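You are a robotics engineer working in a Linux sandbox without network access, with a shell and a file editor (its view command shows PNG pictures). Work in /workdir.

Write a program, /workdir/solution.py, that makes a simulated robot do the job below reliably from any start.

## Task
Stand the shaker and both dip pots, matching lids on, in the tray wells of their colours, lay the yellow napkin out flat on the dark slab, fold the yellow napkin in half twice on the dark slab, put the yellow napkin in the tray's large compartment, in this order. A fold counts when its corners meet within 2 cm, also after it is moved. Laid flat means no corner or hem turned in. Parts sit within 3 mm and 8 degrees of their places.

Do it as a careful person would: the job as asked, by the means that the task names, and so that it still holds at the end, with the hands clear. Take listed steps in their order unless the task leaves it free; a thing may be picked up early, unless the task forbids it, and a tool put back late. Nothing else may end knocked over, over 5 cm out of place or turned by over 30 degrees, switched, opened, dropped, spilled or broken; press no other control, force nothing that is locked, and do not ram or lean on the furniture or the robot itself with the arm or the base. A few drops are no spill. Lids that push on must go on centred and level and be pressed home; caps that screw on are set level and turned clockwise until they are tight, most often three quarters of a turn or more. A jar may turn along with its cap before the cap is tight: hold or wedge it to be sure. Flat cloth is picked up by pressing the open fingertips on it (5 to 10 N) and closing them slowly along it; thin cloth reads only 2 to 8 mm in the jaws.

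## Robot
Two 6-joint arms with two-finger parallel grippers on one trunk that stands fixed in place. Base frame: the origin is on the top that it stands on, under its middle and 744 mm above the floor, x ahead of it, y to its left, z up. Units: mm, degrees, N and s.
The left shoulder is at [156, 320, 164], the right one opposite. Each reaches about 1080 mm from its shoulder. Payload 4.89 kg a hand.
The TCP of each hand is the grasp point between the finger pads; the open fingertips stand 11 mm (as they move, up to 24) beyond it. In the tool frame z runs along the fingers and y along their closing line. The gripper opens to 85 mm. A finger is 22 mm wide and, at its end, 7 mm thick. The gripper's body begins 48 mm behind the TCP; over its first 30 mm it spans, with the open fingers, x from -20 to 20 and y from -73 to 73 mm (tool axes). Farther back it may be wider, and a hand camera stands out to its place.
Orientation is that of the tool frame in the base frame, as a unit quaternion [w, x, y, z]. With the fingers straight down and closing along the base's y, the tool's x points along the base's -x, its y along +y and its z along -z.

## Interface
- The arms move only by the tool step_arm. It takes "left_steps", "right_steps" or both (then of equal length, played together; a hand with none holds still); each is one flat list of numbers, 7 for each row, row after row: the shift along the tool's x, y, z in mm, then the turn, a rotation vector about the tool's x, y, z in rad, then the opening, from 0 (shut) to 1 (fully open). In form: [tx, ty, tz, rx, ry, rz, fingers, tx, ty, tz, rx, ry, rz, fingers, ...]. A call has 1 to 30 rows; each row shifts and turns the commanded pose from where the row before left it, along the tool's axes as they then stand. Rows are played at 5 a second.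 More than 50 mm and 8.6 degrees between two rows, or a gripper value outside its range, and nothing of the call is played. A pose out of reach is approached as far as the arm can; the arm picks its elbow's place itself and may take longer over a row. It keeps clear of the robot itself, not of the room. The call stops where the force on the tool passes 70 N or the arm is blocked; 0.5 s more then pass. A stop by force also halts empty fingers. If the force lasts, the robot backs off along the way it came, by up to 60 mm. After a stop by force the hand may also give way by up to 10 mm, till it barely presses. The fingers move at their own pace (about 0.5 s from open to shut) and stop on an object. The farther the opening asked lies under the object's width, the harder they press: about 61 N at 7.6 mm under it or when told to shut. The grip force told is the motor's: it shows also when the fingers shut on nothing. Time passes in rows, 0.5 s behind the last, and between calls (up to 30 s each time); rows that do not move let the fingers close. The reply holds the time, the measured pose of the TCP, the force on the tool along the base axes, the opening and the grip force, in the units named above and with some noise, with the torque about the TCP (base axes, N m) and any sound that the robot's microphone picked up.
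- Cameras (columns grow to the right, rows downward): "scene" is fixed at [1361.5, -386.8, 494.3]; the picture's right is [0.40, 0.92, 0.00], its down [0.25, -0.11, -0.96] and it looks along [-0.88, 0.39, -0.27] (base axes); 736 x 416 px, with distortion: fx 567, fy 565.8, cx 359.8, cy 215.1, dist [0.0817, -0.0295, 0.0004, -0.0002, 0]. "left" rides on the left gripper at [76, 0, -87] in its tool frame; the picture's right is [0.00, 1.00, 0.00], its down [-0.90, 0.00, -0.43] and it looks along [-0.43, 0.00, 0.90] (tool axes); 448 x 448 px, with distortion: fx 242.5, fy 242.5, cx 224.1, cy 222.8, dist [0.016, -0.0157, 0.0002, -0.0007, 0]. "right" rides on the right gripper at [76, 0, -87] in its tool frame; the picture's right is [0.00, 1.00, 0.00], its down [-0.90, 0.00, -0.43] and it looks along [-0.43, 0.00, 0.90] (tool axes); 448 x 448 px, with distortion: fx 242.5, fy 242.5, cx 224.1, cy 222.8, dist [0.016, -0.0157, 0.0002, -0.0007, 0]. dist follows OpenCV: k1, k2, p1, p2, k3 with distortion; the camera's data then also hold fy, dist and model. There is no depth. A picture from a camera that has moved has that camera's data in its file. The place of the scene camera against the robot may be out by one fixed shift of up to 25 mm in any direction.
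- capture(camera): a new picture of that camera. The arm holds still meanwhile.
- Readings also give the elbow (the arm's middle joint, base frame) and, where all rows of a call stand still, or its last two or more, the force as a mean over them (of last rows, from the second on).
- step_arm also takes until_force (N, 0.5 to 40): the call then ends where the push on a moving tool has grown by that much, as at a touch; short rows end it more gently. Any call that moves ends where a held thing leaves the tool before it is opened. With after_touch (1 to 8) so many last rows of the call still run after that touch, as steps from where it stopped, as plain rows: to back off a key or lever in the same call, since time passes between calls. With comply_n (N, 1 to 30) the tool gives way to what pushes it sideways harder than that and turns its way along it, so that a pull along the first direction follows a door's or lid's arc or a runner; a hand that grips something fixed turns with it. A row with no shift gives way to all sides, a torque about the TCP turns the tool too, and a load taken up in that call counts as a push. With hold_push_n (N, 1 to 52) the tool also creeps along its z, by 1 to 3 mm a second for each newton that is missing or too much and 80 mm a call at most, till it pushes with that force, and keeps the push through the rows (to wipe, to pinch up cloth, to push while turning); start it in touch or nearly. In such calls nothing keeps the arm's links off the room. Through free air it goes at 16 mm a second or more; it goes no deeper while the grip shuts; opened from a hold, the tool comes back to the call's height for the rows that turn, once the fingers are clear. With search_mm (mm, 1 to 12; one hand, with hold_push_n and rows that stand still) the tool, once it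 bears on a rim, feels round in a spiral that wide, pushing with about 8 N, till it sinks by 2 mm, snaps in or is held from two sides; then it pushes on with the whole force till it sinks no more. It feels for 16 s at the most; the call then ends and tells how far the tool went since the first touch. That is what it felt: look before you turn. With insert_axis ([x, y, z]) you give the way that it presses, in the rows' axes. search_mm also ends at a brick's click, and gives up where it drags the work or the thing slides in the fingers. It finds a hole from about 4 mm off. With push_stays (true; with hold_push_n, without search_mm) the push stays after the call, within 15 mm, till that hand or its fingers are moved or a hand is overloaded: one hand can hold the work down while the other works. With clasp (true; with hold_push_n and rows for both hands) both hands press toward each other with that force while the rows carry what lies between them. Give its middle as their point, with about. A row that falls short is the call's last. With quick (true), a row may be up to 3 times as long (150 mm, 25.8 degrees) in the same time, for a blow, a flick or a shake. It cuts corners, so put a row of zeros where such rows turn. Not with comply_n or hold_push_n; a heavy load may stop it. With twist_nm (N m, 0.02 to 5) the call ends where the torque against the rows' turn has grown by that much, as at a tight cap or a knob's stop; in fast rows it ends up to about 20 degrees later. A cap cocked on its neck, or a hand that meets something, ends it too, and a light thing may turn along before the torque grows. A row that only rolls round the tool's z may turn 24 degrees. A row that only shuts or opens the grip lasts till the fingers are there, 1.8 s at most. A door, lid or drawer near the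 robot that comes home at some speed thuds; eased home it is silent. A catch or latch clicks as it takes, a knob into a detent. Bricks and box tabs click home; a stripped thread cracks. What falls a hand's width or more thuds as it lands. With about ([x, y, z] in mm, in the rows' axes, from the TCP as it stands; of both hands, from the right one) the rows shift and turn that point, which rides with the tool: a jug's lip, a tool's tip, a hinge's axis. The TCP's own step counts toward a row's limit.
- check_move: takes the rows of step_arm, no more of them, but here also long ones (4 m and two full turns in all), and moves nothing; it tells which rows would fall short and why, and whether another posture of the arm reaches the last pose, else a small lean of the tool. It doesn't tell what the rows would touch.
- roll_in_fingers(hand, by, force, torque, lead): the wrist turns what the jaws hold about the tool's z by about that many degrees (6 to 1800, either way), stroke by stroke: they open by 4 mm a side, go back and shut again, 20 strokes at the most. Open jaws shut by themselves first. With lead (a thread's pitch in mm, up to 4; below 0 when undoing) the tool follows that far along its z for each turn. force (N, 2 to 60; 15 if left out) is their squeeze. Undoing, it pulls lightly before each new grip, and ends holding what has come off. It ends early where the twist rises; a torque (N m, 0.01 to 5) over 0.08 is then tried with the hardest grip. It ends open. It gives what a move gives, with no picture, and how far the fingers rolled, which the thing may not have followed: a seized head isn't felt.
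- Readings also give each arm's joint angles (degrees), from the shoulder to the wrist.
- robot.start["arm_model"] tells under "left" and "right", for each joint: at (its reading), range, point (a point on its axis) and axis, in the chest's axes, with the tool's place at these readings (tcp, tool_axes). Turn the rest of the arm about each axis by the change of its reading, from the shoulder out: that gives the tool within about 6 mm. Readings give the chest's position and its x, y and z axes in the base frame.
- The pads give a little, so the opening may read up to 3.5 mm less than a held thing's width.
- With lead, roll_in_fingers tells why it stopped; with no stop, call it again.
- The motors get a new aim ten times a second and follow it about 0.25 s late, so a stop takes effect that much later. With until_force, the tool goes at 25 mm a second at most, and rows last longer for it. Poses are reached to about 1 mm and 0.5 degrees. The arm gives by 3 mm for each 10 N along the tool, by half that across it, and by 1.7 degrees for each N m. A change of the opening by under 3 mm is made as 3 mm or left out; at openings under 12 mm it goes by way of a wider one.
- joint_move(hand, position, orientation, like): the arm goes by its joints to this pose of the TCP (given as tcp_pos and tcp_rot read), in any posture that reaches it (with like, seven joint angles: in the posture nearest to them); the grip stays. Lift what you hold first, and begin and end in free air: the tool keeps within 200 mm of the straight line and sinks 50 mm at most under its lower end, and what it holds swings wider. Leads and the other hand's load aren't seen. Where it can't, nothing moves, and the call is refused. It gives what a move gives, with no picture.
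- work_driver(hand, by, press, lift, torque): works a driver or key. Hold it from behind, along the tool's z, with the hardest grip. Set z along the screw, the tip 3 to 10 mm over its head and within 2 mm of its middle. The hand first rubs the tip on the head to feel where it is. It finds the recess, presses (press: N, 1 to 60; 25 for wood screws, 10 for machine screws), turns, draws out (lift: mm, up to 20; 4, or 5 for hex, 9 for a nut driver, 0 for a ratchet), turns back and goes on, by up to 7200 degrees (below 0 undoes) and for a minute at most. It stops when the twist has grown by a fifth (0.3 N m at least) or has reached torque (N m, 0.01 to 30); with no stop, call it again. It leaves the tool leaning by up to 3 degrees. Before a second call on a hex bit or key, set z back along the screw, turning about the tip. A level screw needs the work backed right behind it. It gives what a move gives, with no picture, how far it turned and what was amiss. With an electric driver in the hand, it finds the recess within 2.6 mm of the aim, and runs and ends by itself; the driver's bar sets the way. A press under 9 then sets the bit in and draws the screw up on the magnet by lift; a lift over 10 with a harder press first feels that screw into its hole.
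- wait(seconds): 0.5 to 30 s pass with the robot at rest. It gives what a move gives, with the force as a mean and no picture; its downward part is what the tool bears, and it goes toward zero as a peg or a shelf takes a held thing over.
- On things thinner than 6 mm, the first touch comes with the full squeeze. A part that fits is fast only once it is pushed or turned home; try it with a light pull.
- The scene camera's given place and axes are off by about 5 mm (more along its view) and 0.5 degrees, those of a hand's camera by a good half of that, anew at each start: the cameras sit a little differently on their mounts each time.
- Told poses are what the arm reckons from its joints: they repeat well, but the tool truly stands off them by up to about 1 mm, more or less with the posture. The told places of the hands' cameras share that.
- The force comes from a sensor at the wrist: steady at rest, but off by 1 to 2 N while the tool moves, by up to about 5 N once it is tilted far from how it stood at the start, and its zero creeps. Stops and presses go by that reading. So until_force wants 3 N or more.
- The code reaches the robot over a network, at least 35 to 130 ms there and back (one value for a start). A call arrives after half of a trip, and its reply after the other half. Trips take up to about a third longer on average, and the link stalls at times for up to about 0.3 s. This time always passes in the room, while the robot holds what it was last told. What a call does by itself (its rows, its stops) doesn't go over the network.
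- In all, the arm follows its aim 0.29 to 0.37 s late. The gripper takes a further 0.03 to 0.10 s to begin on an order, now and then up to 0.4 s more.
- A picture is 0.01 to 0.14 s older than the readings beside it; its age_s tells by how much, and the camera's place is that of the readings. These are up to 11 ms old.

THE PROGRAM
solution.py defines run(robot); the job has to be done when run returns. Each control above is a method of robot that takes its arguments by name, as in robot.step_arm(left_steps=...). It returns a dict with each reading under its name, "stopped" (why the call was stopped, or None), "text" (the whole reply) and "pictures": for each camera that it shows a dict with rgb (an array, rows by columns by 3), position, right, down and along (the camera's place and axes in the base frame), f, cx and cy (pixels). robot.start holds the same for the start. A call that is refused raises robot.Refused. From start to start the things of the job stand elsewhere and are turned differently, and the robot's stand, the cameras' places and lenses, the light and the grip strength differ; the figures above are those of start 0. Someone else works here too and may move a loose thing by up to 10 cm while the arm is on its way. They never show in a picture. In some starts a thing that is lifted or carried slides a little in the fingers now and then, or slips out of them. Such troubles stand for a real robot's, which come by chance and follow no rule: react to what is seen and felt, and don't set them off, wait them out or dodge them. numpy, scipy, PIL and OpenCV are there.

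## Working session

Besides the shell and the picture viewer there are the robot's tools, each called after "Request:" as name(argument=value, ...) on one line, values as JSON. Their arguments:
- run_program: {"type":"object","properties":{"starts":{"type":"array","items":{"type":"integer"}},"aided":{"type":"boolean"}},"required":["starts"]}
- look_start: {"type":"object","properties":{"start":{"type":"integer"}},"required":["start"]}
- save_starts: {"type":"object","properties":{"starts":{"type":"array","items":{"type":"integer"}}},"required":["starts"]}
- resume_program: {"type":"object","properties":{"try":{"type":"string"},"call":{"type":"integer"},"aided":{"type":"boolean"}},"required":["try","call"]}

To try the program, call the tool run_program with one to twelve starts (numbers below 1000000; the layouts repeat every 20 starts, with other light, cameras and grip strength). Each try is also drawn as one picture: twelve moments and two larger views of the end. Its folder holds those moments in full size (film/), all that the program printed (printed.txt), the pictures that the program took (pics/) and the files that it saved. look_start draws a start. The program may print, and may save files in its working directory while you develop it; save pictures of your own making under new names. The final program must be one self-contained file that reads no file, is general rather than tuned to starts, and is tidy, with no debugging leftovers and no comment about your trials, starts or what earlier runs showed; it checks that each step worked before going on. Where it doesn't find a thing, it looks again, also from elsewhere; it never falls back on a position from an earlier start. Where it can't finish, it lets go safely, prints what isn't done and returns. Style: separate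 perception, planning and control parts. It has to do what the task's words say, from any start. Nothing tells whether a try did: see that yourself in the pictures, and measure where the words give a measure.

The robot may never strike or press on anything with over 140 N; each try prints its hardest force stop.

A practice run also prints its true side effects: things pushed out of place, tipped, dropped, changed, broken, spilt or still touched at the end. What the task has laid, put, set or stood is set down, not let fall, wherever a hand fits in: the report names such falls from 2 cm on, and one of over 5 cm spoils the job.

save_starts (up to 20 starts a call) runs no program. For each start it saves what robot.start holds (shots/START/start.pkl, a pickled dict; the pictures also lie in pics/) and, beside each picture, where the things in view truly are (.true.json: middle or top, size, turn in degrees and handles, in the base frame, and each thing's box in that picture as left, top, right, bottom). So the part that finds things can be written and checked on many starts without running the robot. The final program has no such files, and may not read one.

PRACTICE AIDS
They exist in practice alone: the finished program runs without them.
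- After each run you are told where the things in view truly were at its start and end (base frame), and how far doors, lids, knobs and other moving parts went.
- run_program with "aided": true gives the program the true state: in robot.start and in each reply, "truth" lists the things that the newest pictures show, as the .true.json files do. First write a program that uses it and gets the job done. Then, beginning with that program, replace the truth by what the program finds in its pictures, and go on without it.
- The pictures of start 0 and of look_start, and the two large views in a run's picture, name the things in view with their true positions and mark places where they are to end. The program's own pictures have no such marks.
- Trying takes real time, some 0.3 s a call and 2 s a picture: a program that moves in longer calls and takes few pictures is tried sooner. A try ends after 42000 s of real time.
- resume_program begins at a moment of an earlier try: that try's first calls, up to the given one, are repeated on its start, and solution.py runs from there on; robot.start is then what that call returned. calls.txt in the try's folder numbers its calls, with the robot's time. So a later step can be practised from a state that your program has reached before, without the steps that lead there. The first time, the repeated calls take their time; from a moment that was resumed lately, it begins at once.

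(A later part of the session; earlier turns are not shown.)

```bash
cd /workdir; cat src/50_control.py src/52_draping.py src/70_folding.py
```

```text
# ======================================================================================
# Control
# ======================================================================================

class Arms:
    """Turns poses in the base frame into the robot's relative steps, and keeps its latest readings."""

    MAX_ROWS = 30
    GIVE = 0.22  # mm by which a hand on cloth yields to each newton
    FELL_SHORT = "fell short"

    def __init__(self, robot, planner):
        self.robot = robot
        self.planner = planner
        self.readings = robot.start
        self.aim = {hand: self.pose(hand) for hand in HANDS}
        self.opening = {hand: 0.0 if self.readings[hand + "_grip_force"] > 5 else min(self.width(hand), FULL_OPENING)
                        for hand in HANDS}

    def pose(self, hand):
        w, x, y, z = self.readings[hand + "_tcp_rot"]
        return Pose(np.array(self.readings[hand + "_tcp_pos"], float), Rotation.from_quat([x, y, z, w]).as_matrix())

    def width(self, hand):
        return float(self.readings[hand + "_width"])

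    def squeeze(self, hand):
        return float(self.readings[hand + "_grip_force"])

    def force(self, hand):
        return np.array(self.readings[hand + "_ft_force"], float)

    def joints(self, hand):
        reckoned = arm_joints(hand, self.aim[hand])
        return np.delete(self.readings[hand + "_joint angles"], 2) if np.isnan(reckoned).any() else reckoned

    def wait(self, seconds=0.5):
        self.readings = self.robot.wait(seconds=seconds)

    def picture(self, camera):
        return self.robot.capture(camera=camera)["pictures"][camera]

    def _rows(self, hand, path):
        rows, last = [], self.aim[hand]
        for pose, opening in path:
            rows += [*(last.rot.T @ (pose.pos - last.pos)), *Rotation.from_matrix(last.rot.T @ pose.rot).as_rotvec(),
                     np.clip(opening / FULL_OPENING, 0, 1)]
            last = pose
        return [float(value) for value in rows]

    def _rebase(self, hands, trust):
        for hand in hands:
            self.aim[hand] = between(self.aim[hand], self.pose(hand), trust)

    def _astray(self, hand):
        pose, aim = self.pose(hand), self.aim[hand]
        slack = 0.5 * np.linalg.norm(self.force(hand))
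        return np.linalg.norm(pose.pos - aim.pos) > 7 + slack or angle_between(pose.rot, aim.rot) > 3 + slack / 2

    def play(self, paths, **options):
        """Plays one (pose, opening) a row for each hand. Returns why it stopped early, or None."""
        for start in range(0, len(next(iter(paths.values()))), self.MAX_ROWS):
            parts = {hand: path[start:start + self.MAX_ROWS] for hand, path in paths.items()}
            steps = {hand + "_steps": self._rows(hand, part) for hand, part in parts.items()}
            self.readings = self.robot.step_arm(**steps, **options)
            stopped = self.readings["stopped"]
            for hand, part in parts.items():
                self.aim[hand], self.opening[hand] = part[-1]
            if not stopped and not options and any(map(self._astray, parts)):
                self.wait()
                stopped = self.FELL_SHORT if any(map(self._astray, parts)) else None
            if stopped or options:
                self._rebase(parts, 1.0)
            if stopped:
                return stopped
        return None

    def glide(self, *stations, step=45.0, gradual=False, **options):
        """Straight moves through stations, each {hand: pose} or {hand: (pose, opening)}, at `step` mm a row.

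        The fingers take a new opening at once, or `gradual`ly along the way.
        """
        now = {hand: (self.aim[hand], self.opening[hand]) for station in stations for hand in station}
        paths = {hand: [] for hand in now}
        for station in stations:
            goal = {**now, **{hand: (to, now[hand][1]) if isinstance(to, Pose) else to for hand, to in station.items()}}
            rows = int(np.ceil(max(max(np.linalg.norm(goal[hand][0].pos - now[hand][0].pos) / step,
                                       angle_between(goal[hand][0].rot, now[hand][0].rot) / 8.0, 1) for hand in now)))
            for hand in now:
                (start, was), (end, opening) = now[hand], goal[hand]
                paths[hand] += [(between(start, end, share), opening + gradual * (1 - share) * (was - opening))
                                for share in np.linspace(0, 1, rows + 1)[1:]]
            now = goal
        return self.play(paths, **options)

    def move(self, *stations, **how):
        """A glide through free air, where a stop is trouble."""
        stopped = self.glide(*stations, **how)
        if stopped:
            raise (NoWay if stopped == self.FELL_SHORT else Trouble)("a move " + stopped)
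        self._rebase(stations[-1], 0.5)

    def grip(self, openings):
        return self.play({hand: [(self.aim[hand], opening)] * 2 for hand, opening in openings.items()})

    def touch(self, hand, depth, force=3.0, step=3.0):
        """Goes straight down till the tool meets something. Returns whether it did."""
        return bool(self.glide({hand: shifted(self.aim[hand], -depth * UP)}, step=step, until_force=force))

    def press(self, hands, force):
        """Lowers hands from just over the table till each bears on it with this force."""
        self.wait()
        free = {hand: self.force(hand)[2] for hand in hands}
        for _ in range(12):
            missing = {hand: force - self.force(hand)[2] + free[hand] for hand in hands}
            if max(map(abs, missing.values())) < 0.7 + 0.06 * force:
                return
            self.play({hand: [(shifted(self.aim[hand], -(1.5 if lack > force - 0.5 else self.GIVE * lack) * UP),
                               self.opening[hand])] * 3 for hand, lack in missing.items()})

    def bearing_point(self, hand, height):
        """Presses down lightly and backs off; the change in the load tells where, at a height, the tool bears."""
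        start, loads = self.aim[hand], []
        for rise in (-1.5, 2.5):
            self.play({hand: [(shifted(start, rise * UP), self.opening[hand])] * 4})
            loads.append(np.append(self.force(hand), self.readings[hand + "_wrist_torque"]))
        force, torque = np.split(loads[0] - loads[1], 2)
        lever = (height - start.pos[2]) * force[:2] + left_of(torque)
        return at_height(start.pos[:2] + lever / max(force[2], 1.0), height)

    def rise(self, *hands):
        """Lifts hands straight up to the height for travel."""
        top = self.planner.site.level + TRAVEL_HEIGHT + 30
        low = {hand: shifted(self.aim[hand], (top - self.aim[hand].pos[2]) * UP)
               for hand in hands if self.aim[hand].pos[2] < top - 20}
        if low:
            self.glide(low)

    def let_go(self):
        """Sets down whatever the hands still hold, opens them and lifts them clear."""
        for hand in HANDS:
            if self.width(hand) > max(self.opening[hand] + 3, 8):
                self.touch(hand, self.aim[hand].pos[2] - self.planner.site.level - 20, force=5, step=5)
        pinching = {hand: shifted(aim, (self.planner.site.level + 40 - aim.pos[2]) * UP)
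                    for hand, aim in self.aim.items() if self.width(hand) < 8}
        if pinching:
            self.glide(pinching, step=5, until_force=5)
        self.grip({hand: min(self.width(hand) + 20, FULL_OPENING) for hand in HANDS})
        self.rise(*HANDS)
        self.grip({hand: FULL_OPENING for hand in HANDS})

    def _swing(self, hand, goal):
        """Takes an arm to a posture by a clear way. Returns whether there was one."""
        if abs(goal - self.joints(hand)).max() < 0.05:
            return True
        route = self.planner.route(hand, self.joints(hand), goal, self.joints(OTHER[hand]))
        if route is None:
            return False
        fine = np.vstack([np.linspace(a, b, int(abs(b - a).max() * 3) + 2) for a, b in zip(route, route[1:])])
        poses, path = [Pose(*pose) for pose in zip(*arm_shape(hand, fine)[0])], [self.aim[hand]]
        for pose, following in zip(poses, poses[1:]):
            if np.linalg.norm(following.pos - path[-1].pos) > 47 or angle_between(following.rot, path[-1].rot) > 7.9:
                path.append(pose)
        try:
            self.move(*[{hand: pose} for pose in path[1:] + poses[-1:] * 3], step=49)
        except NoWay:
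            return False
        return True

    def make_way(self, hand, poses, cone):
        """Moves the other arm out of the way of poses that this hand is to take, and out of its camera's cone."""
        other = OTHER[hand]
        work = arm_joints(hand, stack(poses))
        work = np.vstack([np.linspace(self.joints(hand), work[0], 6), work])
        self.rise(*HANDS)
        self._swing(other, self.planner.best_rest(other, self.joints(other), work, cone))

    def travel(self, station, then=(), cone=None):
        """Takes the hands of a station to their raised poses, and makes sure that they can go on through others."""
        leader = next(iter(station))
        paths = {hand: [(to[hand], 0) if isinstance(to[hand], Pose) else to[hand] for to in then] for hand in station}
        self.make_way(leader, [station[leader], *(pose for pose, _ in paths[leader])], cone)
        for hand, pose in station.items():
            if not self._swing(hand, arm_joints(hand, pose)):
                self._give_up(hand, pose)
        if then:
            steps = {hand + "_steps": self._rows(hand, path) for hand, path in paths.items()}
            short = re.search(r"(left|right) hand would fall short: rows? (\d+)", self.robot.check_move(**steps)["text"])
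            if short:
                self._give_up(short[1], paths[short[1]][int(short[2]) - 1][0])

    def _give_up(self, hand, pose):
        self.planner.unreached[hand].append(arm_joints(hand, pose))
        raise NoWay("no clear way for the %s arm" % hand)


class Draping:
    """Plays the moves of the cloth."""

    LIGHT_PRESS, PRESSES = 4.5, (6.0, 8.0, 10.0)
    FIRM = (Drape, Spread)
    GENTLE_OPENING, LEAST_WIDTH, LEAST_SQUEEZE = 2.0, 1.0, 4.0

    def __init__(self, arms):
        self.arms = arms

    def run(self, move):
        """Plays a whole move. Returns whether the fingers got hold of the cloth."""
        arms, reach = self.arms, move.stations(move.reaching())
        hover, *later = move.stations(move.stances())
        arms.travel({hand: pose for hand, (pose, _) in hover.items()}, later)
        arms.move(*reach, step=25)
        held = (self.slide if isinstance(move, Slide) else self.carry)(move)
        if held:
            self.leave(move)
        else:
            arms.move(*reach[::-1], step=20)
        arms.grip({hand: FULL_OPENING for hand in move.holds})
        return held

    def carry(self, move):
        """Takes the cloth up, lets it come to rest and lays it on its place."""
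        if not (self.scoop if move.grasp.lean else self.take)(move):
            return False
        way, laying = move.stations(move.carrying()), move.stations(move.laying())
        if isinstance(move, Drape):
            self.follow(way, 30)
            way = laying[:1] * 4
        self.follow(way + laying, move.PACE)
        return True

    def slide(self, move):
        arms, way = self.arms, move.stations(move.carrying())
        arms.press(move.holds, 2 * self.LIGHT_PRESS / len(move.holds))
        rises = {hand: (arms.aim[hand].pos[2] - pose.pos[2]) * UP for hand, (pose, _) in way[0].items()}
        self.check(arms.glide(*[{hand: shifted(station[hand][0], rises[hand]) for hand in rises} for station in way], step=move.PACE))
        return True

    def leave(self, move):
        """Lets go of the cloth, pats it down where it was held and lifts the hands."""
        arms = self.arms
        if move.leaving():
            opened, aside = move.stations(move.leaving())
            arms.glide(opened, opened, opened)
            arms.move(aside, step=10)
        if move.patting():
            self.pat(move)
        arms.move(*move.stations(move.rising()), step=25, gradual=True)

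    def pat(self, move):
        self.check(self.arms.glide(*move.stations(move.patting()), step=6, gradual=True))
        self.arms.press(move.holds, self.LIGHT_PRESS)

    def scoop(self, move):
        """Closes the fingers round the cloth that sticks out over the table's edge. Returns whether all hold."""
        self.arms.move(*move.stations(move.taking()), step=5, gradual=True)
        self.arms.grip({hand: 0 for hand in move.holds})
        return not self.empty(move)

    def empty(self, move):
        return [hand for hand in move.holds if self.arms.width(hand) < self.LEAST_WIDTH]

    def take(self, drape):
        """Pinches the cloth and raises it a little; a hand that comes up empty tries again. Returns whether all hold."""
        arms, empty = self.arms, list(drape.holds)
        *_, ready, low, raised = drape.stations(drape.reaching() + drape.taking())
        for press in self.PRESSES:
            self.pinch(drape.grasp, empty, press)
            if type(drape) in self.FIRM:
                arms.grip({hand: 0 for hand in empty})
            self.follow([raised], 12)
            empty = self.empty(drape)
            if not empty:
                return True
            arms.grip({hand: drape.grasp.opening for hand in empty})
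            arms.glide({**low, **{hand: ready[hand] for hand in empty}}, step=10)
        arms.grip({hand: drape.grasp.opening for hand in drape.holds})
        return False

    def pinch(self, grasp, hands, press):
        """Presses the open fingertips on the cloth and closes them slowly along it, no harder than it takes."""
        arms = self.arms
        arms.press(hands, press)
        self.close(grasp, hands, self.GENTLE_OPENING)
        arms.glide({hand: shifted(arms.aim[hand], (2 + arms.GIVE * press) * UP) for hand in hands})
        self.secure(hands)

    def close(self, grasp, hands, goal):
        """Closes the fingers step by step, with their tips on one level."""
        arms, start = self.arms, self.arms.opening[hands[0]]

        def closing(aim, opening):
            slide = at_height(grasp.ahead * (opening - start) / grasp.opening * heading(grasp.yaw), 0.7 * (opening < 9))
            return shifted(aim, slide - (tip_reach(opening) - tip_reach(start)) * aim.rot[:, 2]), opening

        openings = np.linspace(start, goal, int((start - goal) / 7) + 2)[1:]
        self.check(arms.play({hand: [closing(arms.aim[hand], opening) for opening in openings] for hand in hands}))

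    def secure(self, hands):
        """Shuts those hands fully that don't feel the cloth."""
        loose = {hand: 0 for hand in hands if self.arms.squeeze(hand) < self.LEAST_SQUEEZE}
        if loose:
            self.arms.grip(loose)

    def follow(self, stations, step):
        """Goes through stations, and goes on if a hand falters or loses the cloth, so that it is still laid down."""
        for tries_left in (3, 2, 1, 0):
            stopped = self.arms.glide(*stations, step=step)
            if not (stopped == Arms.FELL_SHORT and tries_left or self.check(stopped)):
                break
            distances = [sum(np.linalg.norm(pose.pos - self.arms.aim[hand].pos) for hand, pose in station.items())
                         for station in stations]
            stations = stations[-max(np.argmin(distances[::-1]), 1):]
        self.secure(stations[-1])

    @staticmethod
    def check(stopped):
        """Returns whether a call ended because cloth slipped out; any other stop is trouble."""
        if stopped and "left the tool" not in stopped:
            raise Trouble("a move with the napkin " + stopped)
        return bool(stopped)


# ======================================================================================
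# The job: the napkin
# ======================================================================================

class Folding:
    """Lays the napkin out flat, folds it twice and puts it into the tray."""

    CRUMPLED, FLAT, HALVED, QUARTERED, STOWED = range(5)
    STEPS = ("laid out flat", "folded once", "folded twice", "in the tray")
    MOVES, WAYS = 30, 5

    def __init__(self, eyes):
        self.eyes, self.arms, self.site = eyes, eyes.arms, eyes.site
        self.draping = Draping(eyes.arms)
        self.stage, self.missed = self.CRUMPLED, False
        self.side, self.widest = 1.54 * self.site.slab.half, 0.0
        self.place, self.reach = self.site.slab.centre, 225
        self.front, self.crease, self.leads = 0.0, 0, np.zeros(0)

    def run(self):
        """Returns the steps that are not done."""
        for moves_left in range(self.MOVES, -1, -1):
            try:
                napkin = self.inspect()
                if self.stage == self.STOWED or not moves_left:
                    break
                self.advance(napkin)
            except Trouble as trouble:
                print("napkin: %s" % trouble)
                self.arms.let_go()
        return self.STEPS[self.stage:]

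    def inspect(self):
        """Sees how far the napkin has got. A step back is believed only after a second look."""
        for wider in (1.0, 1.2):
            napkin = self.eyes.see_napkin(self.place, wider * self.reach)
            if self.judge(napkin) >= self.stage:
                break
        self.stage = self.judge(napkin)
        return napkin

    def judge(self, napkin):
        _, _, *sides = napkin.box(0)
        short, long = np.sort(sides) / self.side
        neat = napkin.area > 0.885 * np.prod(sides) and short > 0.46
        if napkin.is_flat() and short > 0.9 and self.site.slab.beyond(napkin.outline).max() < 12:
            return self.FLAT
        if self.stage >= self.FLAT and neat and short < 0.54 and long > 0.92:
            return self.HALVED
        if self.stage >= self.HALVED and neat and long < 0.55:
            return self.STOWED if self.site.tray.compartment.beyond(napkin.outline).max() < 4 else self.QUARTERED
        return self.CRUMPLED

    def moves(self, napkin):
        """The moves that would bring the napkin on, the best first; None for each that can't be made."""
        planner = ClothPlanner(self.eyes.planner)
        if self.stage == self.FLAT:
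            yield planner.halving(napkin, self.leads)
        if self.stage > self.FLAT:
            sheet = Sheet(*napkin.box(self.front), self.stage - self.FLAT, self.crease)
            step = planner.quartering if self.stage == self.HALVED else planner.stowing
            if planner.sticks_out(sheet) and not self.missed:
                yield step(sheet)
            yield planner.sliding(sheet, step)
        else:
            hanging, hem = planner.hem_at_brink(napkin, self.side), napkin.hem(self.site.slab.yaw, self.side)
            if hanging and not self.missed:
                yield planner.flattening(hanging)
            if hem:
                yield planner.sliding(Sheet(*hem), planner.flattening)
            if napkin.area > min(1.04 * self.widest, 0.7 * self.side ** 2):
                yield planner.spreading(napkin, self.side)
        yield planner.trailing(napkin, self.side, self.front - 45 * self.crease)

    def advance(self, napkin):
        """Makes the next move, by the first way that the arms can go."""
        for _ in range(self.WAYS):
            move = first(self.moves(napkin))
            if move is None:
                break
            try:
                self.missed = not self.draping.run(move)
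            except NoWay:
                continue
            self.widest = max(self.widest, napkin.area)
            if self.missed and isinstance(move, Trail):
                self.front += 90
            elif not self.missed:
                self.note(move)
            return
        raise Trouble("the arms don't reach it")

    def note(self, move):
        """Keeps track of where the napkin lies after a move, and which way round."""
        grasp, lay, ahead = move.grasp, move.lay, self.site.slab.yaw
        swing, self.place = wrap(lay.yaw - grasp.yaw), lay.centre
        if isinstance(move, Slide):
            self.front, self.leads = ahead - swing / 4, self.leads + swing
        elif isinstance(move, Turnover):
            self.front, self.reach = ahead - 90 * self.crease, 140
        elif isinstance(move, Stow):
            self.front, self.crease = lay.yaw, self.crease * np.sign(grasp.lean)
        elif isinstance(move, Spread):
            self.leads = np.append(self.leads[abs(wrap(self.leads - grasp.yaw, 180)) > 45] + swing, lay.yaw)
            self.front, self.crease, self.reach = lay.yaw + 180, 0, 225
            if isinstance(move, Trail):
                self.widest, self.leads = 0.0, np.zeros(0)
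        else:
            self.front, self.crease, self.reach = ahead, np.sign(wrap(lay.yaw - ahead)), 200
```

```bash
cd /workdir; cat src/20_napkin.py src/40_plan.py src/55_eyes.py
```

```text
# ======================================================================================
# Perception: the napkin
# ======================================================================================

# A straight stretch of the outline, with the cloth on its left; `square` tells at which ends it makes a right angle.
Edge = namedtuple("Edge", "start end square")


def fit_line(points):
    """A place on the line through points, and its direction from the first of them toward the last."""
    direction, place = cv2.fitLine(points.astype(np.float32), cv2.DIST_L1, 0, 0.01, 0.01).reshape(2, 2).astype(float)
    return place, direction * np.copysign(1, direction @ (points[-1] - points[0]))


def find_napkin(views, grid, on_wood):
    """The napkin on a grid of 1 mm, if the views show all of it. `on_wood` marks where the ground is yellowish too."""
    colours = np.array([cv2.GaussianBlur(view.colours(grid), (5, 5), 1.0) for view in views])
    seen = np.isfinite(colours).all(-1)
    colours = np.take_along_axis(np.nan_to_num(colours), seen.argmax(0)[None, ..., None], axis=0)[0]
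    red, green, blue = np.moveaxis(tone(colours), -1, 0)
    gold = (green - blue) * (red - green > -0.04) * (red - green < 0.8 * (green - blue))
    full = np.sort(gold, axis=None)[-9000]
    cloth = np.uint8(gold > full * np.where(on_wood, 0.76, 0.5))
    cloth = cv2.morphologyEx(cv2.morphologyEx(cloth, cv2.MORPH_OPEN, disc(3)), cv2.MORPH_CLOSE, disc(5))
    outlines = cv2.findContours(cloth, cv2.RETR_EXTERNAL, cv2.CHAIN_APPROX_NONE)[0]
    if full < 0.55 or not outlines:
        return None
    cells = tuple(max(outlines, key=cv2.contourArea)[:, 0, ::-1].T)
    napkin = Napkin(grid[cells][:, :2])
    return napkin if napkin.area > 8000 and ndimage.binary_erosion(seen.any(0), iterations=3)[cells].all() else None


class Napkin:
    """The napkin as its outline, which runs counterclockwise, shows it from above."""

    def __init__(self, outline):
        self.outline = outline
        self.contour = outline.astype(np.float32)
        moments = cv2.moments(self.contour[:, None])
        self.area = moments["m00"]
        self.centre = np.array([moments["m10"], moments["m01"]]) / self.area

    def depth(self, place):
        """How far a place lies inside the outline."""
        return cv2.pointPolygonTest(self.contour, (float(place[0]), float(place[1])), True)

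    def chord(self, place, direction):
        """How far the cloth reaches back (below 0) and ahead from a place along a direction."""
        offsets = self.outline - place
        sides = offsets @ left_of(direction) > 0
        crossings = offsets[sides != np.roll(sides, 1)] @ direction
        if self.depth(place) < 1:
            return np.zeros(2)
        return np.array([crossings[crossings < 0].max(), crossings[crossings > 0].min()])

    def edges(self, band):
        """The straight stretches of the outline, cut to where a band of this depth along them is all cloth."""
        bends = cv2.approxPolyDP(self.contour, 8, True)[:, 0]
        marks = sorted(np.linalg.norm(self.outline - bend, axis=1).argmin() for bend in bends)
        for begin, end in zip(marks, marks[1:] + [marks[0] + len(self.outline)]):
            points = self.outline.take(range(begin + 8, end - 8), axis=0, mode="wrap")
            if len(points) > 50:
                place, along = fit_line(points)
                rim, shallow, middle, deep = (self.chord(place + depth * left_of(along), along) for depth in (6, 25, band, 85))
                back, ahead = max(rim[0], shallow[0], middle[0]), min(rim[1], shallow[1], middle[1])
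                square = (abs(deep - shallow) < 14) & (abs(middle - shallow) < 12) & (abs(rim - shallow) < 25)
                yield Edge(place + back * along, place + ahead * along, square)

    def hem(self, yaw, side):
        """The box of the whole cloth behind a hem that lies open from corner to corner and faces about a heading, or None."""
        for start, end, _ in self.edges(25):
            facing = bearing(end - start) - 90
            if self.area > 0.55 * side ** 2 and 0.8 * side < span(start, end) < 1.08 * side and abs(wrap(facing - yaw)) < 50:
                return (start + end) / 2 - side / 2 * heading(facing), facing, side, span(start, end)
        return None

    def corners(self):
        """The corners of the four-sided figure that the outline follows best."""
        corners = cv2.boxPoints(cv2.minAreaRect(self.contour)).astype(float)
        for reach in (40, 14, 7):
            lines = []
            for start, end in zip(corners, np.roll(corners, -1, axis=0)):
                along, offsets = unit(end - start), self.outline - (start + end) / 2
                near = (abs(offsets @ along) < 0.4 * span(start, end)) & (abs(offsets @ left_of(along)) < reach)
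                place, along = fit_line(self.outline[near]) if near.sum() > 30 else (start, along)
                lines.append([*left_of(along), -left_of(along) @ place])
            crossings = np.cross(np.roll(lines, 1, axis=0), lines)
            corners = crossings[:, :2] / crossings[:, 2:]
        return corners

    def box(self, yaw):
        """The smallest rectangle round the outline: its middle, its axis nearest to a heading, its length that way, its width."""
        centre, sides, angle = cv2.minAreaRect(self.contour)
        axis = yaw + wrap(angle - yaw, 90)
        return (np.array(centre), axis, *(sides if abs(wrap(axis - angle, 180)) < 45 else sides[::-1]))

    def is_flat(self):
        """Whether it shows as a full square, with no corner or hem turned in."""
        corners = self.corners()
        sides = np.linalg.norm(corners - np.roll(corners, 1, axis=0), axis=1)
        return (sides.min() > max(0.94 * sides.max(), 260) and min(map(self.depth, corners)) > -12.5
                and self.area > 0.905 * max(self.box(0)[2:]) ** 2)

    def tips(self, way, inset):
        """Places so far behind the outline's tips, with the headings of these, from the tip that lies some way on."""
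        for off in (0, 90, -90, 180):
            offsets = self.outline - self.centre
            tip = self.outline[(offsets @ heading(way + off) + np.linalg.norm(offsets, axis=1)).argmax()]
            near = self.outline[np.linalg.norm(self.outline - tip, axis=1) < 1.3 * inset]
            outward = unit(tip - near.mean(0))
            if self.depth(tip - inset * outward) > 10:
                yield tip - inset * outward, bearing(outward)


TRAVEL_HEIGHT = 125.0
GRIP_TILTS = (0, 15, 30, 45, 55)
GRIP_MARGIN = 24.0


def grip_line(thing, rot, level):
    """The poses by which a hand comes down on a thing: to look at it, over it, just clear of it and holding it."""
    shape, along = thing.shape, rot[:, 2]
    pad = thing.foot + (shape.tips + 11 * abs(rot[2, 0]) - 10 * along[2]) * UP
    hold = pad - (tip_reach(shape.width) - 10) * along
    near = hold + 26 * UP
    sight = rot @ unit([max(rot[2, 0] / along[2], -0.22), 0, 1])
    lens_on_foot = thing.foot - rot @ CAMERA_MOUNT
    look = lens_on_foot - sight * max(255 + shape.tips, (lens_on_foot[2] - level - TRAVEL_HEIGHT - 35) / sight[2])
    return [Pose(place, rot) for place in (look, near + 55 * unit(UP - along), near, hold)]


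def view_cone(pose, target):
    """The space through which a hand's camera sees a place and its surroundings."""
    lens = pose.pos + pose.rot @ CAMERA_MOUNT
    centres = [lens + share * (target - lens) for share in (0.3, 0.55, 0.8)]
    return capsules([(centre, centre, 0.42 * np.linalg.norm(centre - lens)) for centre in centres])


class Planner:
    """Chooses postures and paths that keep clear of the robot, the table, the wall and the things."""

    def __init__(self, site):
        self.site = site
        self.random = np.random.default_rng(0)
        self.unreached = {hand: [] for hand in HANDS}

    def room(self, hand, joints, opening=FULL_OPENING, other=None, travelling=False, things=None):
        """Room (mm) of postures to everything known, and to the other arm if its joint angles are given."""
        links = arm_shape(hand, np.nan_to_num(joints), opening)[1]
        moving = part(links, MOVING)
        ends = np.array(moving[:2])
        lows = (ends[..., 2] - self.site.level if travelling else self.site.over_table(ends)).min(0) - moving.radii
        rooms = [own_room(joints, links), self.site.over_background(np.linspace(*ends[..., 0, :], 12)).min(0) - 0.8 * moving.radii[0],
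                 lows[..., 1:].min(-1) - TRAVEL_HEIGHT if travelling else 4 * (lows[..., :-2].min(-1) - 12)]
        if self.site.wall is not None:
            normal, distance = self.site.wall
            rooms.append(distance - 15 - ((ends @ normal).max(0) + moving.radii).max(-1))
        if other is not None:
            rooms.append(mutual_room(links, arm_shape(OTHER[hand], np.nan_to_num(other), opening)[1]))
        if things is not None:
            rooms.append(2 * gap(moving, things))
        rooms += [np.where(self.effort(joints, posture) < 14, -1, np.inf) for posture in self.unreached[hand] if not travelling]
        return np.nan_to_num(np.min(np.broadcast_arrays(*rooms), axis=0), nan=-999.0)

    @staticmethod
    def effort(start, goal):
        return np.linalg.norm((goal - start) * [1, 1, 1, 0.6, 0.6, 0.4], axis=-1)

    def route(self, hand, start, goal, other):
        """Postures that lead from start to goal, straight or by way of others; None if there is no way."""
        least = min(self.room(hand, np.array([start, goal]), other=other, travelling=True).min() - 2, 5)

        def clear(a, b):
            steps = np.linspace(a, b, int(abs(b - a).max() / 2.5) + 2)
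            return self.room(hand, steps, other=other, travelling=True).min() >= least

        if clear(start, goal):
            return [start, goal]
        spread = self.random.uniform(0.3, 1.5, (600, 1)) * [25, 20, 30, 20, 10, 50]
        ways = start + self.random.uniform(0, 1, (600, 6)) * (goal - start) + self.random.normal(0, spread)
        places = arm_shape(hand, ways)[0].pos
        ways = ways[(self.room(hand, ways, other=other, travelling=True) > 10)
                    & (places[:, 0] > 0) & (abs(places[:, 1]) < 780) & (places[:, 2] < 650)]
        ways = ways[np.argsort(self.effort(start, ways) + self.effort(ways, goal))][:120]
        firsts, lasts = [], []
        for way in ways:
            first, last = clear(start, way), clear(way, goal)
            if first and last:
                return [start, way, goal]
            firsts += [way] * int(first)
            lasts += [way] * int(last)
        return next(([start, a, b, goal] for a, b in itertools.product(firsts[:15], lasts[:15]) if clear(a, b)), None)

    def rests(self, hand, roll=0.0):
        """Raised postures in which an arm can wait."""
        rests = np.array([[swing, lift, bend, lift + bend, 90, roll] for swing in range(-90, 21, 15)
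                          for lift, bend in ((-15, 100), (0, 80), (15, 50))], float)
        return rests[self.room(hand, rests, travelling=True) > 5]

    def room_from_resting(self, hand, work):
        """The room that the other arm can leave to each row of postures by waiting in the right place."""
        links = arm_shape(hand, np.nan_to_num(work))[1]
        return np.max([mutual_room(links, arm_shape(OTHER[hand], rest)[1]).min(-1) for rest in self.rests(OTHER[hand])], axis=0)

    def best_rest(self, hand, joints, work, cone):
        """Where an arm waits while the other takes the postures `work`, and perhaps looks through a cone."""
        rests = np.vstack([joints, self.rests(hand, joints[5])])
        rooms = mutual_room(arm_shape(OTHER[hand], work)[1], arm_shape(hand, rests[:, None])[1])
        worth = np.minimum(rooms, 60).mean(-1) + 4 * np.minimum(rooms.min(-1), 30)
        if cone is not None:
            worth += 0.5 * np.minimum(gap(part(arm_shape(hand, rests)[1], OUTER), cone), 20)
        return rests[np.argmax(worth - 0.1 * self.effort(joints, rests))]

    def view_pose(self, hand, target, distance, joints, rots, sight):
        """The handiest pose from which a hand's camera sees a place, with no part of its arm or the trunk between.

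        `sight` is the angle between the fingers and the line of sight.
        """
        lenses = target - distance * rots @ turn([0, 1, 0], -sight) @ UP
        poses = Pose(lenses - rots @ CAMERA_MOUNT, rots)
        postures = arm_joints(hand, poses)
        ray = capsules([(lenses, target + 0 * lenses, 25)])
        arm = part(arm_shape(hand, np.nan_to_num(postures))[1], ARM)
        rooms = np.min([self.room(hand, postures), self.room(hand, postures, travelling=True),
                        self.room_from_resting(hand, postures[:, None]), gap(ray, arm), gap(ray, TRUNK)], axis=0)
        if rooms.max() < 3:
            return None
        worth = np.minimum(rooms, 25) - 0.15 * self.effort(joints, np.nan_to_num(postures))
        best = np.argmax(np.where(rooms < 3, -np.inf, worth))
        return Pose(poses.pos[best], rots[best])

    def best_grip(self, hand, thing, tilt, joints):
        """The best way to hold a thing where it stands with a given tilt: its worth, orientation and posture."""
        lines = [grip_line(thing, tool_rot(yaw, tilt), self.site.level) for yaw in range(0, 360, 10)]
        postures = arm_joints(hand, stack([stack(line) for line in lines]))
        others = self.site.obstacles(apart_from=thing)
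        rooms = self.room(hand, postures, thing.shape.width + GRIP_MARGIN, things=others).min(-1)
        usable = rooms > 1
        if usable.any():
            rooms[usable] = np.minimum(rooms[usable], self.room_from_resting(hand, postures[usable]))
        worth = np.where(rooms > 1, np.minimum(rooms, 24) - 0.3 * tilt - 0.03 * self.effort(joints, postures[:, 0]), -np.inf)
        best = worth.argmax()
        return worth[best], lines[best][0].rot, postures[best, 0]

    def transfer(self, thing, foot, joints):
        """The hand, of those in `joints`, and its two orientations that best bring a thing to a place; None if none can."""
        best, most = None, -np.inf
        for tilt, hand in itertools.product(GRIP_TILTS, joints):
            if most > 2 * (24 - 0.3 * tilt):
                break
            taking, take_rot, posture = self.best_grip(hand, thing, tilt, joints[hand])
            if np.isfinite(taking):
                putting, put_rot, _ = self.best_grip(hand, thing._replace(foot=foot), tilt, posture)
                if taking + putting > most:
                    best, most = (hand, take_rot, put_rot), taking + putting
        return best


class Eyes:
    """Takes the hand cameras to where they are needed, and keeps the site up to date with what they show."""

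    CALIBRATION_VIEWS = ((-90, 400, 17), (0, 430, 40), (90, 400, 17), (180, 330, 5))  # yaw, distance, tilt
    THINGS = (("red", "pot"), ("green", "pot"), ("red", "lid"), ("green", "lid"), ("grey", "shaker"))

    def __init__(self, arms):
        self.arms, self.planner, self.site = arms, arms.planner, arms.planner.site
        self.mounts = {hand: np.zeros(6) for hand in HANDS}
        self.whites = {hand: 1.0 for hand in HANDS}
        self.overviews = []

    def view(self, hand):
        own, other = (arm_shape(side, self.arms.joints(side))[1] for side in (hand, OTHER[hand]))
        return View(self.arms.picture(hand), self.mounts[hand], self.whites[hand], joined(part(own, ARM), other, TRUNK))

    def aim_at(self, target, distance, hands=None, yaws=range(0, 360, 20), tilts=(17, 32, 2), sight=17):
        """Brings a camera to look at a place, from above if it can. Returns its hand, or None."""
        hands = hands or (HANDS if target[1] > 150 else HANDS[::-1])
        for tilt, hand, _ in itertools.product(tilts, hands, range(2)):
            rots = np.array([tool_rot(yaw, tilt) for yaw in yaws])
            pose = self.planner.view_pose(hand, np.asarray(target, float), distance, self.arms.joints(hand), rots, sight)
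            if pose is not None:
                try:
                    self.arms.travel({hand: pose}, cone=view_cone(pose, target))
                    return hand
                except NoWay:
                    continue
        return None

    def look(self, target, distance, **how):
        """A view of a place, in a list that is empty if no camera gets there."""
        hand = self.aim_at(target, distance, **how)
        return [self.view(hand)] if hand else []

    def _assume_wall(self, normal):
        """Till the table's end has been seen, the room is taken to end where the left arm does."""
        links = arm_shape("left", self.arms.joints("left"))[1]
        self.site.wall = normal, (np.maximum(links.starts @ normal, links.ends @ normal) + links.radii).max() + 18

    def find_bearings(self):
        """Finds the slab, and by its edges the table's height and how the cameras truly sit."""
        self._assume_wall(np.array([0.0, 1.0, 0.0]))
        slab = first(find_slab(view) for side in (-40, 140, -200) for view in self.look((320, side, 0), 520))
        if slab is None:
            raise Trouble("the dark slab isn't to be seen")
        self._assume_wall(slab.axes()[:, 1])
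        pictures = [(hand, self.arms.picture(hand)) for hand in HANDS[::-1] for yaw, distance, tilt in self.CALIBRATION_VIEWS
                    if self.aim_at(slab.centre, distance, [hand], MIRROR[hand][1] * (yaw + np.arange(-40, 41, 20)), (tilt, 17))]
        self.site.slab, self.mounts = calibrate(pictures, slab)
        self.site.level = self.site.slab.centre[2]
        views = {hand: [View(picture, self.mounts[hand]) for side, picture in pictures if side == hand] for hand in HANDS}
        self.whites = {hand: table_white(views[hand], self.site.slab) if views[hand] else 1.0 for hand in HANDS}
        self.site.brink = find_brink(views["left"] + views["right"], self.site.slab)

    def survey(self):
        """Looks over the whole table, each time from other places, and finds its end."""
        slab, self.overviews = self.site.slab, []
        for ahead, left in ((0, 430), (-200, 130), (20, -130), (-200, -350), (60, -450)):
            target = slab.centre + slab.axes() @ at_height((ahead, left) + self.planner.random.uniform(-30, 30, 2), 0)
            self.overviews += self.look(target, 500)
        self.site.wall = find_wall(self.overviews, slab) or self.site.wall

    def take_stock(self):
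        """Finds the tray and all things anew, and makes sure of each from close by."""
        self.survey()
        site, grid = self.site, self.site.grid()
        pattern = site.tray or tray_from_wells(site.level * UP, at_height((2 * WELL_PITCH, 0), site.level), 90)
        guess = find_tray(self.overviews, grid, pattern, ["well", "pot", "lid"] if site.tray else ["well"])
        tray = guess and first(measure_tray(view, guess) for view in self.look(guess.wells["grey"].foot, 290))
        if tray is None:
            raise Trouble("the tray isn't to be seen")
        site.tray, site.things = tray, {key: in_place(tray, key) for key in site.seated}
        for key in self.THINGS:
            if key not in site.seated:
                guesses = likely_things(self.overviews, grid, site.free_room(grid) < 20, *key, tray.scale)
                guesses = [guess._replace(foot=site.ground(guess.foot)) for guess in guesses] + [in_place(tray, key)]
                found = first(measure_thing(view, guess) for guess in guesses for view in self.look(guess.circle(), 270))
                if found:
                    site.things[key] = found

    def see_napkin(self, place, reach):
        """The napkin from above, which is thought to lie within a reach of a place; else it is sought farther."""
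        site, views = self.site, []
        squarely = site.slab.yaw + np.add.outer((0, 90, 180, 270), (-15, 0, 15)).ravel()
        for distance, off in ((max(2.35 * reach, 280), 0), (520, 0), (520, 130), (520, 130), (520, 200)):
            target = site.ground(place[:2] + off * heading(self.planner.random.uniform(0, 360)))
            views += (self.look(target, distance, yaws=squarely, tilts=(8, 20), sight=8)
                      or self.look(target, distance, tilts=(8, 20, 32), sight=8))
            grid = level_grid(place, 600, 1.0, site.ground(place)[2] + 3)
            napkin = views and find_napkin(views, grid, site.on_tray(grid))
            if napkin:
                return napkin
        raise Trouble("the napkin isn't to be seen")
```

```bash
cd /workdir; cat src/60_rigid.py dev/w.py dev/e41.py dev/harness.py dev/mk.sh dev/mt.sh dev/td.sh dev/t_drape.py
```

```text
# ======================================================================================
# The job: shaker, pots and lids
# ======================================================================================

class Setting:
    """Stands the shaker and the pots in their wells and puts the lids on."""

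    ORDER = (("grey", "shaker"), ("red", "pot"), ("green", "pot"), ("red", "lid"), ("green", "lid"))
    TRIES, WAYS, NUDGES = 5, 8, 7

    def __init__(self, eyes):
        self.eyes, self.arms, self.planner, self.site = eyes, eyes.arms, eyes.planner, eyes.site

    def run(self):
        """Returns the things that are not in their places."""
        seated, stale = self.site.seated, True
        for key in self.ORDER:
            for _ in range(self.TRIES):
                if key in seated or key[1] == "lid" and (key[0], "pot") not in seated:
                    break
                try:
                    if stale:
                        self.eyes.take_stock()
                    self.bring(key)
                    seated.append(key)
                    stale = False
                except Trouble as trouble:
                    print("%s %s: %s" % (*key, trouble))
                    self.arms.let_go()
                    stale = True
        return [key for key in self.ORDER if key not in seated]

    def bring(self, key):
        """Takes a thing to its place by the first way that the arms can go."""
        if key not in self.site.things:
            raise Trouble("it isn't to be seen")
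        holder = holder_of(self.site.tray, key)
        for _ in range(self.WAYS):
            thing = self.site.things[key]
            plan = self.plan(thing, holder.seat())
            try:
                if plan is None:
                    self.pass_over(thing, holder.seat())
                elif self.carry(thing, holder.seat(), *plan, holder):
                    return
            except NoWay:
                continue
        raise Trouble("it doesn't come home")

    def plan(self, thing, foot):
        return self.planner.transfer(thing, foot, {hand: self.arms.joints(hand) for hand in HANDS})

    def pass_over(self, thing, goal):
        """Stands a thing on a bare part of the slab, where it can be gripped anew."""
        for view in self.eyes.look(self.site.slab.centre, 480):
            for spot in bare_spots(view, self.site):
                plan = self.plan(thing, spot)
                if plan and self.plan(thing._replace(foot=spot), goal):
                    return self.carry(thing, spot, *plan)
        raise Trouble("no arm reaches both it and its place")

    def carry(self, thing, foot, hand, take_rot, put_rot, holder=None):
        """Takes a thing to a place, or into its holder there. Returns whether it is seen and felt to sit right."""
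        thing = self.take(hand, thing, take_rot)
        try:
            self.hover(hand, thing._replace(foot=foot), put_rot)
            if holder:
                foot = self.measure(hand, holder).seat()
        except Trouble:
            if self.holds(hand, thing):
                self.hover(hand, thing, take_rot)
                self.put(hand, thing, take_rot, nudges=0)
            raise
        thing = thing._replace(foot=foot)
        proud = self.put(hand, thing, put_rot, self.NUDGES if holder else 0)
        self.site.things[thing.key] = self.measure(hand, thing)
        off = span(self.site.things[thing.key].foot, foot)
        print("put", thing.key, hand, round(np.degrees(np.arcsin(put_rot[2, 0]))), round(proud, 1), round(off, 1))  # DEBUG
        return off < (3.5 if proud < 2.5 else 1.5)

    def hover(self, hand, thing, rot):
        look, *descent = [{hand: pose} for pose in grip_line(thing, rot, self.site.level)]
        self.arms.travel(look, descent)

    def measure(self, hand, thing):
        seen = measure_thing(self.eyes.view(hand), thing)
        if seen is None:
            raise Trouble("the %s %s isn't where it should be" % thing.key)
        return seen

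    def holds(self, hand, thing):
        return abs(self.arms.width(hand) - thing.shape.width) < 5.5

    def take(self, hand, thing, rot):
        """Looks at a thing once more, grips it and lifts it. Returns it as it stood."""
        self.hover(hand, thing, rot)
        thing = self.measure(hand, thing)
        look, over, near, hold = grip_line(thing, rot, self.site.level)
        wide = min(thing.shape.width + GRIP_MARGIN, FULL_OPENING)
        self.arms.move({hand: (over, wide)}, {hand: near}, step=30)
        met = self.arms.glide({hand: hold}, step=5, until_force=6)
        if not met:
            self.arms.grip({hand: thing.shape.width - 10})
        if met or not self.holds(hand, thing):
            self.arms.grip({hand: wide})
            self.arms.move({hand: near}, {hand: over}, {hand: look})
            raise Trouble("the fingers didn't get round it")
        self.arms.move({hand: near}, step=13)
        self.arms.move({hand: over}, {hand: look}, step=35)
        return thing

    def put(self, hand, thing, rot, nudges):
        """Sets the held thing down on its foot's place and lets go. Returns how much too high it came to rest.

        Where it catches on a rim, it is lifted a little and nudged away from the side that bore.
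        Where it bears under its middle it stands flat, and has only slid in the fingers.
        """
        arms = self.arms
        look, over, near, hold = grip_line(thing, rot, self.site.level)
        if not self.holds(hand, thing):
            raise Trouble("it slipped out of the fingers")
        arms.move({hand: over}, {hand: near}, step=30)
        for nudges_left in range(nudges, -1, -1):
            arms.touch(hand, arms.aim[hand].pos[2] - hold.pos[2] + 5, step=1.5)
            off = arms.pose(hand).pos - hold.pos
            if off[2] < 2 or not nudges_left:
                break
            foot = thing.foot + off
            away = foot - arms.bearing_point(hand, foot[2])
            print("nudge", off.round(1), away.round())  # DEBUG
            if np.linalg.norm(away) < 0.35 * thing.shape.girth:
                arms.touch(hand, 8, step=1.5)
                off[2] = 0.0
                break
            arms.glide({hand: shifted(arms.aim[hand], 1.4 * unit(away))})
        arms.grip({hand: thing.shape.width + 16})
        arms.move({hand: shifted(arms.aim[hand], 26 * UP)}, {hand: over}, *[{hand: (look, FULL_OPENING)}] * 3, step=30)
        return off[2]
import json
MOCK='MOCK' in os.environ
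def record(**k):
    with open('rec.jsonl','a') as f: f.write(json.dumps(k,default=lambda a:np.round(a,1).tolist())+'\n')
def corners(robot):
    if MOCK: return np.array(robot.truth['dark slab']['top'])+[[160,-160,0],[160,160,0],[-160,160,0],[-160,-160,0.]]
    return np.array(robot.truth['yellow napkin']['own_corners'],float)
class Stop(Exception): pass
class LabDraping(Draping):
    def run(s,d):
        s.move=d; s.rec.update(kind=type(d).__name__,grasp=d.grasp._asdict(),lay=d.lay._asdict(),leans=d.leans,holds=d.holds,pinches=[],W=[]); r=Draping.run(s,d); s.rec['held']=r; return r
    def state(s): a=s.arms; return [(h[0],a.opening[h],a.width(h),a.squeeze(h)) for h in s.move.holds]
    def snap(s,name):
        a=s.arms
        for c in list(s.move.holds)[:1+(name=='r')]: a.picture(c); print('tag',a.robot.npic,'w%s%s'%(name,TAG(s.rec)))
        s.rec['C'+name]=corners(a.robot); s.rec['P'+name]=[a.pose(h).pos+23.7*a.pose(h).rot[:,2] for h in s.move.holds]; s.rec['F'+name]=[a.force(h) for h in s.move.holds]
    def pinch(s,g,hands,press): Draping.pinch(s,g,hands,press); s.rec['pinches'].append(s.state())
    def scoop(s,m): r=Draping.scoop(s,m); s.rec['pinches'].append(s.state()); s.snap('r'); return r
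    def follow(s,st,step): Draping.follow(s,st,step); s.rec['W'].append(s.state())
    def carry(s,m):
        r=Draping.carry(s,m)
        if r and m.grasp.lean: s.snap('d')
        return r
    def pat(s,m): s.snap('p'); Draping.pat(s,m)
    def slide(s,m): r=Draping.slide(s,m); s.snap('d'); return r
def TAG(rec): return 'sh' if rec.get('kind')=='Flatten' else 'st' if rec.get('kind')=='Trail' else 's' if rec.get('kind')=='Spread' else ('sl','sl','a','b')[rec['stage']] if rec.get('kind')=='Slide' else ('s','f1','f2','in')[rec['stage']]
class LabFolding(Folding):
    LOOKS=11
    def __init__(s,eyes,D=LabDraping):
        Folding.__init__(s,eyes); s.r=eyes.arms.robot; s.draping=D(eyes.arms); s.draping.rec={'stage':0}; s.var={}; s.n=0
    def inspect(s):
        rec=s.draping.rec; tag=TAG(rec); was=s.stage
        if MOCK and s.n: s.eyes.see_napkin=lambda *a:s.fake(tag)
        nap=Folding.inspect(s); s.n+=1; note(s.r,tag,nap); t=s.r.truth['yellow napkin']
        record(**dict(rec,tag=tag,C1=corners(s.r),Q=nap.corners(),box=nap.box(s.front),area=nap.area,open=t['lies_open'],top=t['top_z']-s.site.level,pic=s.r.npic,t=s.r.last['time'],var=s.var,leads=s.leads,side=s.side,slab=s.site.slab,brink=s.site.brink,comp=s.site.tray.compartment,crease=s.crease,outline=nap.outline[::2]),judged=s.stage)
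        s.after(was,s.stage,nap); s.draping.rec={'stage':s.stage,'C0':corners(s.r)}; return nap
    def fake(s,tag):
        l,w={'s':(160,140),'sh':(160,160),'sl':(160,140),'f1':(160,80),'a':(160,80),'st':(100,120)}.get(tag,(80,80)); P=np.array([[l,-w],[l,w],[-l,w],[-l,-w],[l,-w]])@turn(UP,s.site.slab.yaw)[:2,:2].T+s.place[:2]
        return Napkin(np.vstack([np.linspace(a,b,int(span(a,b)),endpoint=False) for a,b in zip(P,P[1:])]))
    def after(s,was,st,nap):
        if s.n>s.LOOKS: raise Stop
        if st==s.var.get('reset') and not hasattr(s,'did'): s.did=1; s.stage=0
def prepare(robot,rigid=False):
    if MOCK:
        T=robot.truth; sl=T['dark slab']; S=np.array(sl['top'],float); site=Site(); site.level=S[2]; site.slab=Square(S,sl['yaw']+90,210); n=site.slab.axes()[:,1]; site.wall=(n,n@S+636); site.brink=233.
        tr=T['bamboo tasting tray']; sc=tr['size'][1]/322; A=turn(UP,tr['yaw']); site.tray=tray_from_wells(*[at_height(tr['centre'],S[2])+A@[k*74.5,114.4,0]*sc for k in(-1,1)],-90); return Eyes(Arms(robot,Planner(site)))
    eyes=start_eyes(robot)
    if rigid: print('left',Setting(eyes).run()); report_rigid(robot)
    else: eyes.THINGS=(); eyes.take_stock()
    return eyes
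def main(robot):
    k=startno()//20%12; eyes=prepare(robot,True); F=LabFolding(eyes); F.LOOKS=21; v=F.var=dict(reset=(4,3,4,2)[k%4])
    try: print('left',F.run())
    except Stop: pass

# ---------------- dev harness ----------------
import os, pickle, time, traceback, builtins
def print(*a):
    with open('log.txt','a') as f: f.write(' '.join(str(x) for x in a)+'\n')
def startno(): return int(os.getcwd().split('start')[-1].split('_')[0]) if 'start' in os.getcwd() else 0
def runno(): return int(os.path.basename(os.getcwd()).split('_')[0])
def things(r):
    t=r.get('truth') or []
    return {x['name']:x for x in (t if isinstance(t,list) else t['things'])}
class Proxy:
    def __init__(s,r):
        s._r=r; s.start=r.start; s.Refused=r.Refused; s.n=0; s.truth=things(r.start); s.npic=0; s.last=r.start
    def __getattr__(s,name):
        f=getattr(s._r,name)
        def call(**kw):
            r=f(**kw); s.n+=1
            if name=='check_move':
                if 'every row' not in r['text']: print('   check',r['text'][:200])
                return r
            s.truth.update(things(r)); s.fresh=things(r)
            if name=='capture':
                s.npic+=1
                pickle.dump({'pic':r['pictures'][kw['camera']],'truth':things(r),'cam':kw['camera'],'read':{k:v for k,v in s.last.items() if k not in('pictures','truth','text')}},open('cap%03d.pk'%s.npic,'wb'))
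                print('  #%d cap%03d %s'%(s.n,s.npic,kw['camera']))
            else:
                s.last=r
                hs=[h for h in HANDS if h+'_steps' in kw] or HANDS
                print('  #%d t%.1f'%(s.n,r['time']),name[:4],*['%s %s F%s w%.1f g%.0f'%(h[0].upper(),r[h+'_tcp_pos'],r[h+'_ft_force'],r[h+'_width'],r[h+'_grip_force']) for h in hs],(r['stopped'] or '')[:110], r.get('sound') or '')
            return r
        return call
def save(n,im): cv2.imwrite(n+'.png',im[...,::-1])
def run(robot):
    t0=time.time()
    try: main(Proxy(robot))
    except Exception:
        print(traceback.format_exc()); builtins.print('EXC',traceback.format_exc()[-300:])
    print('real',round(time.time()-t0))
def report_rigid(robot):
    T=robot.truth
    if 'bamboo tasting tray' not in T: return
    tr=T['bamboo tasting tray']; sc=tr['size'][1]/322; A=turn(UP,tr['yaw']); z=tr['foot_top_z'][0]
    print('RIGID',*['%.1f/z%d/t%d'%(span(T[n]['centre'],T[n[:-4]]['centre'] if 'lid' in n else tr['centre']+A@[k*74.5,114.4,0]*sc),T[n]['foot_top_z'][0]-z,T[n]['tilt']) for n,k in(('pepper shaker',0),('salsa pot',-1),('guacamole pot',1),('salsa pot lid',-1),('guacamole pot lid',1)) if n in T])
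def start_eyes(robot):
    eyes=Eyes(Arms(robot,Planner(Site()))); eyes.find_bearings(); pickle.dump((tuple(eyes.site.slab),eyes.mounts,eyes.whites),open('eyes.pk','wb')); return eyes
def nap_truth(robot):
    t=robot.truth['yellow napkin']; C=np.array(t['own_corners']); D=sorted(int(np.linalg.norm(C[i]-C[j])) for i in range(4) for j in range(i))
    return t,C,D
def note(robot,tag,nap):
    t,C,D=nap_truth(robot); Q=nap.corners(); print('tag',robot.npic,tag)
    print('>',tag,'open',t['lies_open'],'top',round(t['top_z']-C[:,2].min()),'D',[d for d in D if d<100] or D[:4],'vis',[int(span(a,b)) for a,b in zip(Q,np.roll(Q,1,0))],[int(-nap.depth(q)) for q in Q],round(nap.area**.5))
    return t,C,D
#!/bin/bash
# usage: dev/mk.sh files...   builds solution.py from src (all but 90_run) + harness + files
cd /workdir; cat $(ls src/*.py | grep -v 90_) dev/harness.py "$@" > solution.py; python3 -m py_compile solution.py
python3 dev/undef.py
#!/bin/bash
cd /workdir; rm -rf /tmp/mock/000_start3; dev/mk.sh "$@"; MOCK=1 python3 dev/mock.py 3 runs/021_start303/cap001.pk | tail -4; grep -E "TROUBLE|Error|line " /tmp/mock/000_start3/log.txt | tail -4 | cut -c1-200; wc -l /tmp/mock/000_start3/rec.jsonl
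cd /workdir/dev; (python3 t_drape.py 'range(10)' > /tmp/a 2>&1 & python3 t_drape.py 'range(10,20)' > /tmp/b 2>&1; wait); cat /tmp/a /tmp/b | sed 's/@0//g; s/Tu180/Tu/'
from t_plan import *
def fin(site):
    site.brink=233.
    for k in N.values(): site.things[k]=in_place(site.tray,k)
def f(d,site):
    if not d: return '-'
    return '%d%s%s'%(round(wrap(d.lay.yaw-site.slab.yaw)),{30:'~~',40:'~'}.get(abs(d.grasp.lean),''),''.join('' if not h.tilt and len(d.holds)>1 else k[0]+str(abs(h.tilt)//15) for k,h in d.holds.items()))+('' if d.leans==d.LEANS[0] else '^%d'%d.LEANS.index(d.leans))
H=lambda y:at_height(heading(y),0)
def rect(c,yaw,d,w):
    C=[c[:2]+turn(UP,yaw)[:2,:2]@[a*d/2,b*w/2] for a,b in((1,-1),(1,1),(-1,1),(-1,-1),(1,-1))]
    return Napkin(np.vstack([np.linspace(p,q,int(span(p,q)),endpoint=False) for p,q in zip(C,C[1:])]))
class E: pass
def kite(T):
    import json
    r=json.loads(open('/workdir/runs/033_start1200/rec.jsonl').readline()); O=np.array(r['outline']); O=np.stack([O,(O+np.roll(O,-1,0))/2],1).reshape(-1,2); A=np.array(r['C1'])[:,:2]; B=np.array(T['yellow napkin']['own_corners'])[:,:2]
    return Napkin((O-A[1])@turn(UP,bearing(B[3]-B[1])-bearing(A[3]-A[1]))[:2,:2].T+B[1])
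if __name__=='__main__':
  for s in eval(sys.argv[1]):
    site,st,T=true_site(s); fin(site); e=E(); e.arms=None; e.site=site; e.planner=Planner(site); F=Folding(e); sl=site.slab; t0=time.time(); o=[]
    C=np.array(T['yellow napkin']['own_corners'])[:,:2]; e1=turn(UP,-33)[:2,:2]@unit(C[3]-C[1]); e2=left_of(e1); Q=[C[1],C[1]+185*e1,C[3],C[1]+125*e2,C[1]]
    nap=Napkin(np.vstack([np.linspace(p,q,int(span(p,q)),endpoint=False) for p,q in zip(Q,Q[1:])]))
    for i in range(9):
        m=first(F.moves(nap)); o+=[type(m).__name__[:2]+(f(m).replace('-180','180') if not isinstance(m,Slide) else '')+('' if not m or isinstance(m,(Stow,Turnover)) else '@%d'%round((m.lay.centre-sl.centre)@sl.axes()[:,1]))]
        if type(m) is Drape: o[-1]+='g%d%s'%(wrap(m.grasp.yaw-sl.yaw),'!'*all(abs(wrap(F.leads-m.grasp.yaw))>45))
        if isinstance(m,Stow): F.note(m); o+=['Tr'+f(ClothPlanner(e.planner).trailing(rect(m.lay.centre,m.lay.yaw,165,165),323,F.front-45*F.crease))]
        if not m or isinstance(m,Stow): break
        F.note(m); F.stage+=type(m) not in(Slide,Spread); nap=rect(m.lay.centre,sl.yaw,(320,320,320,165)[F.stage],(320,320,165,165)[F.stage])
    print(s,*o,'%.0fs'%(time.time()-t0),flush=True)
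```

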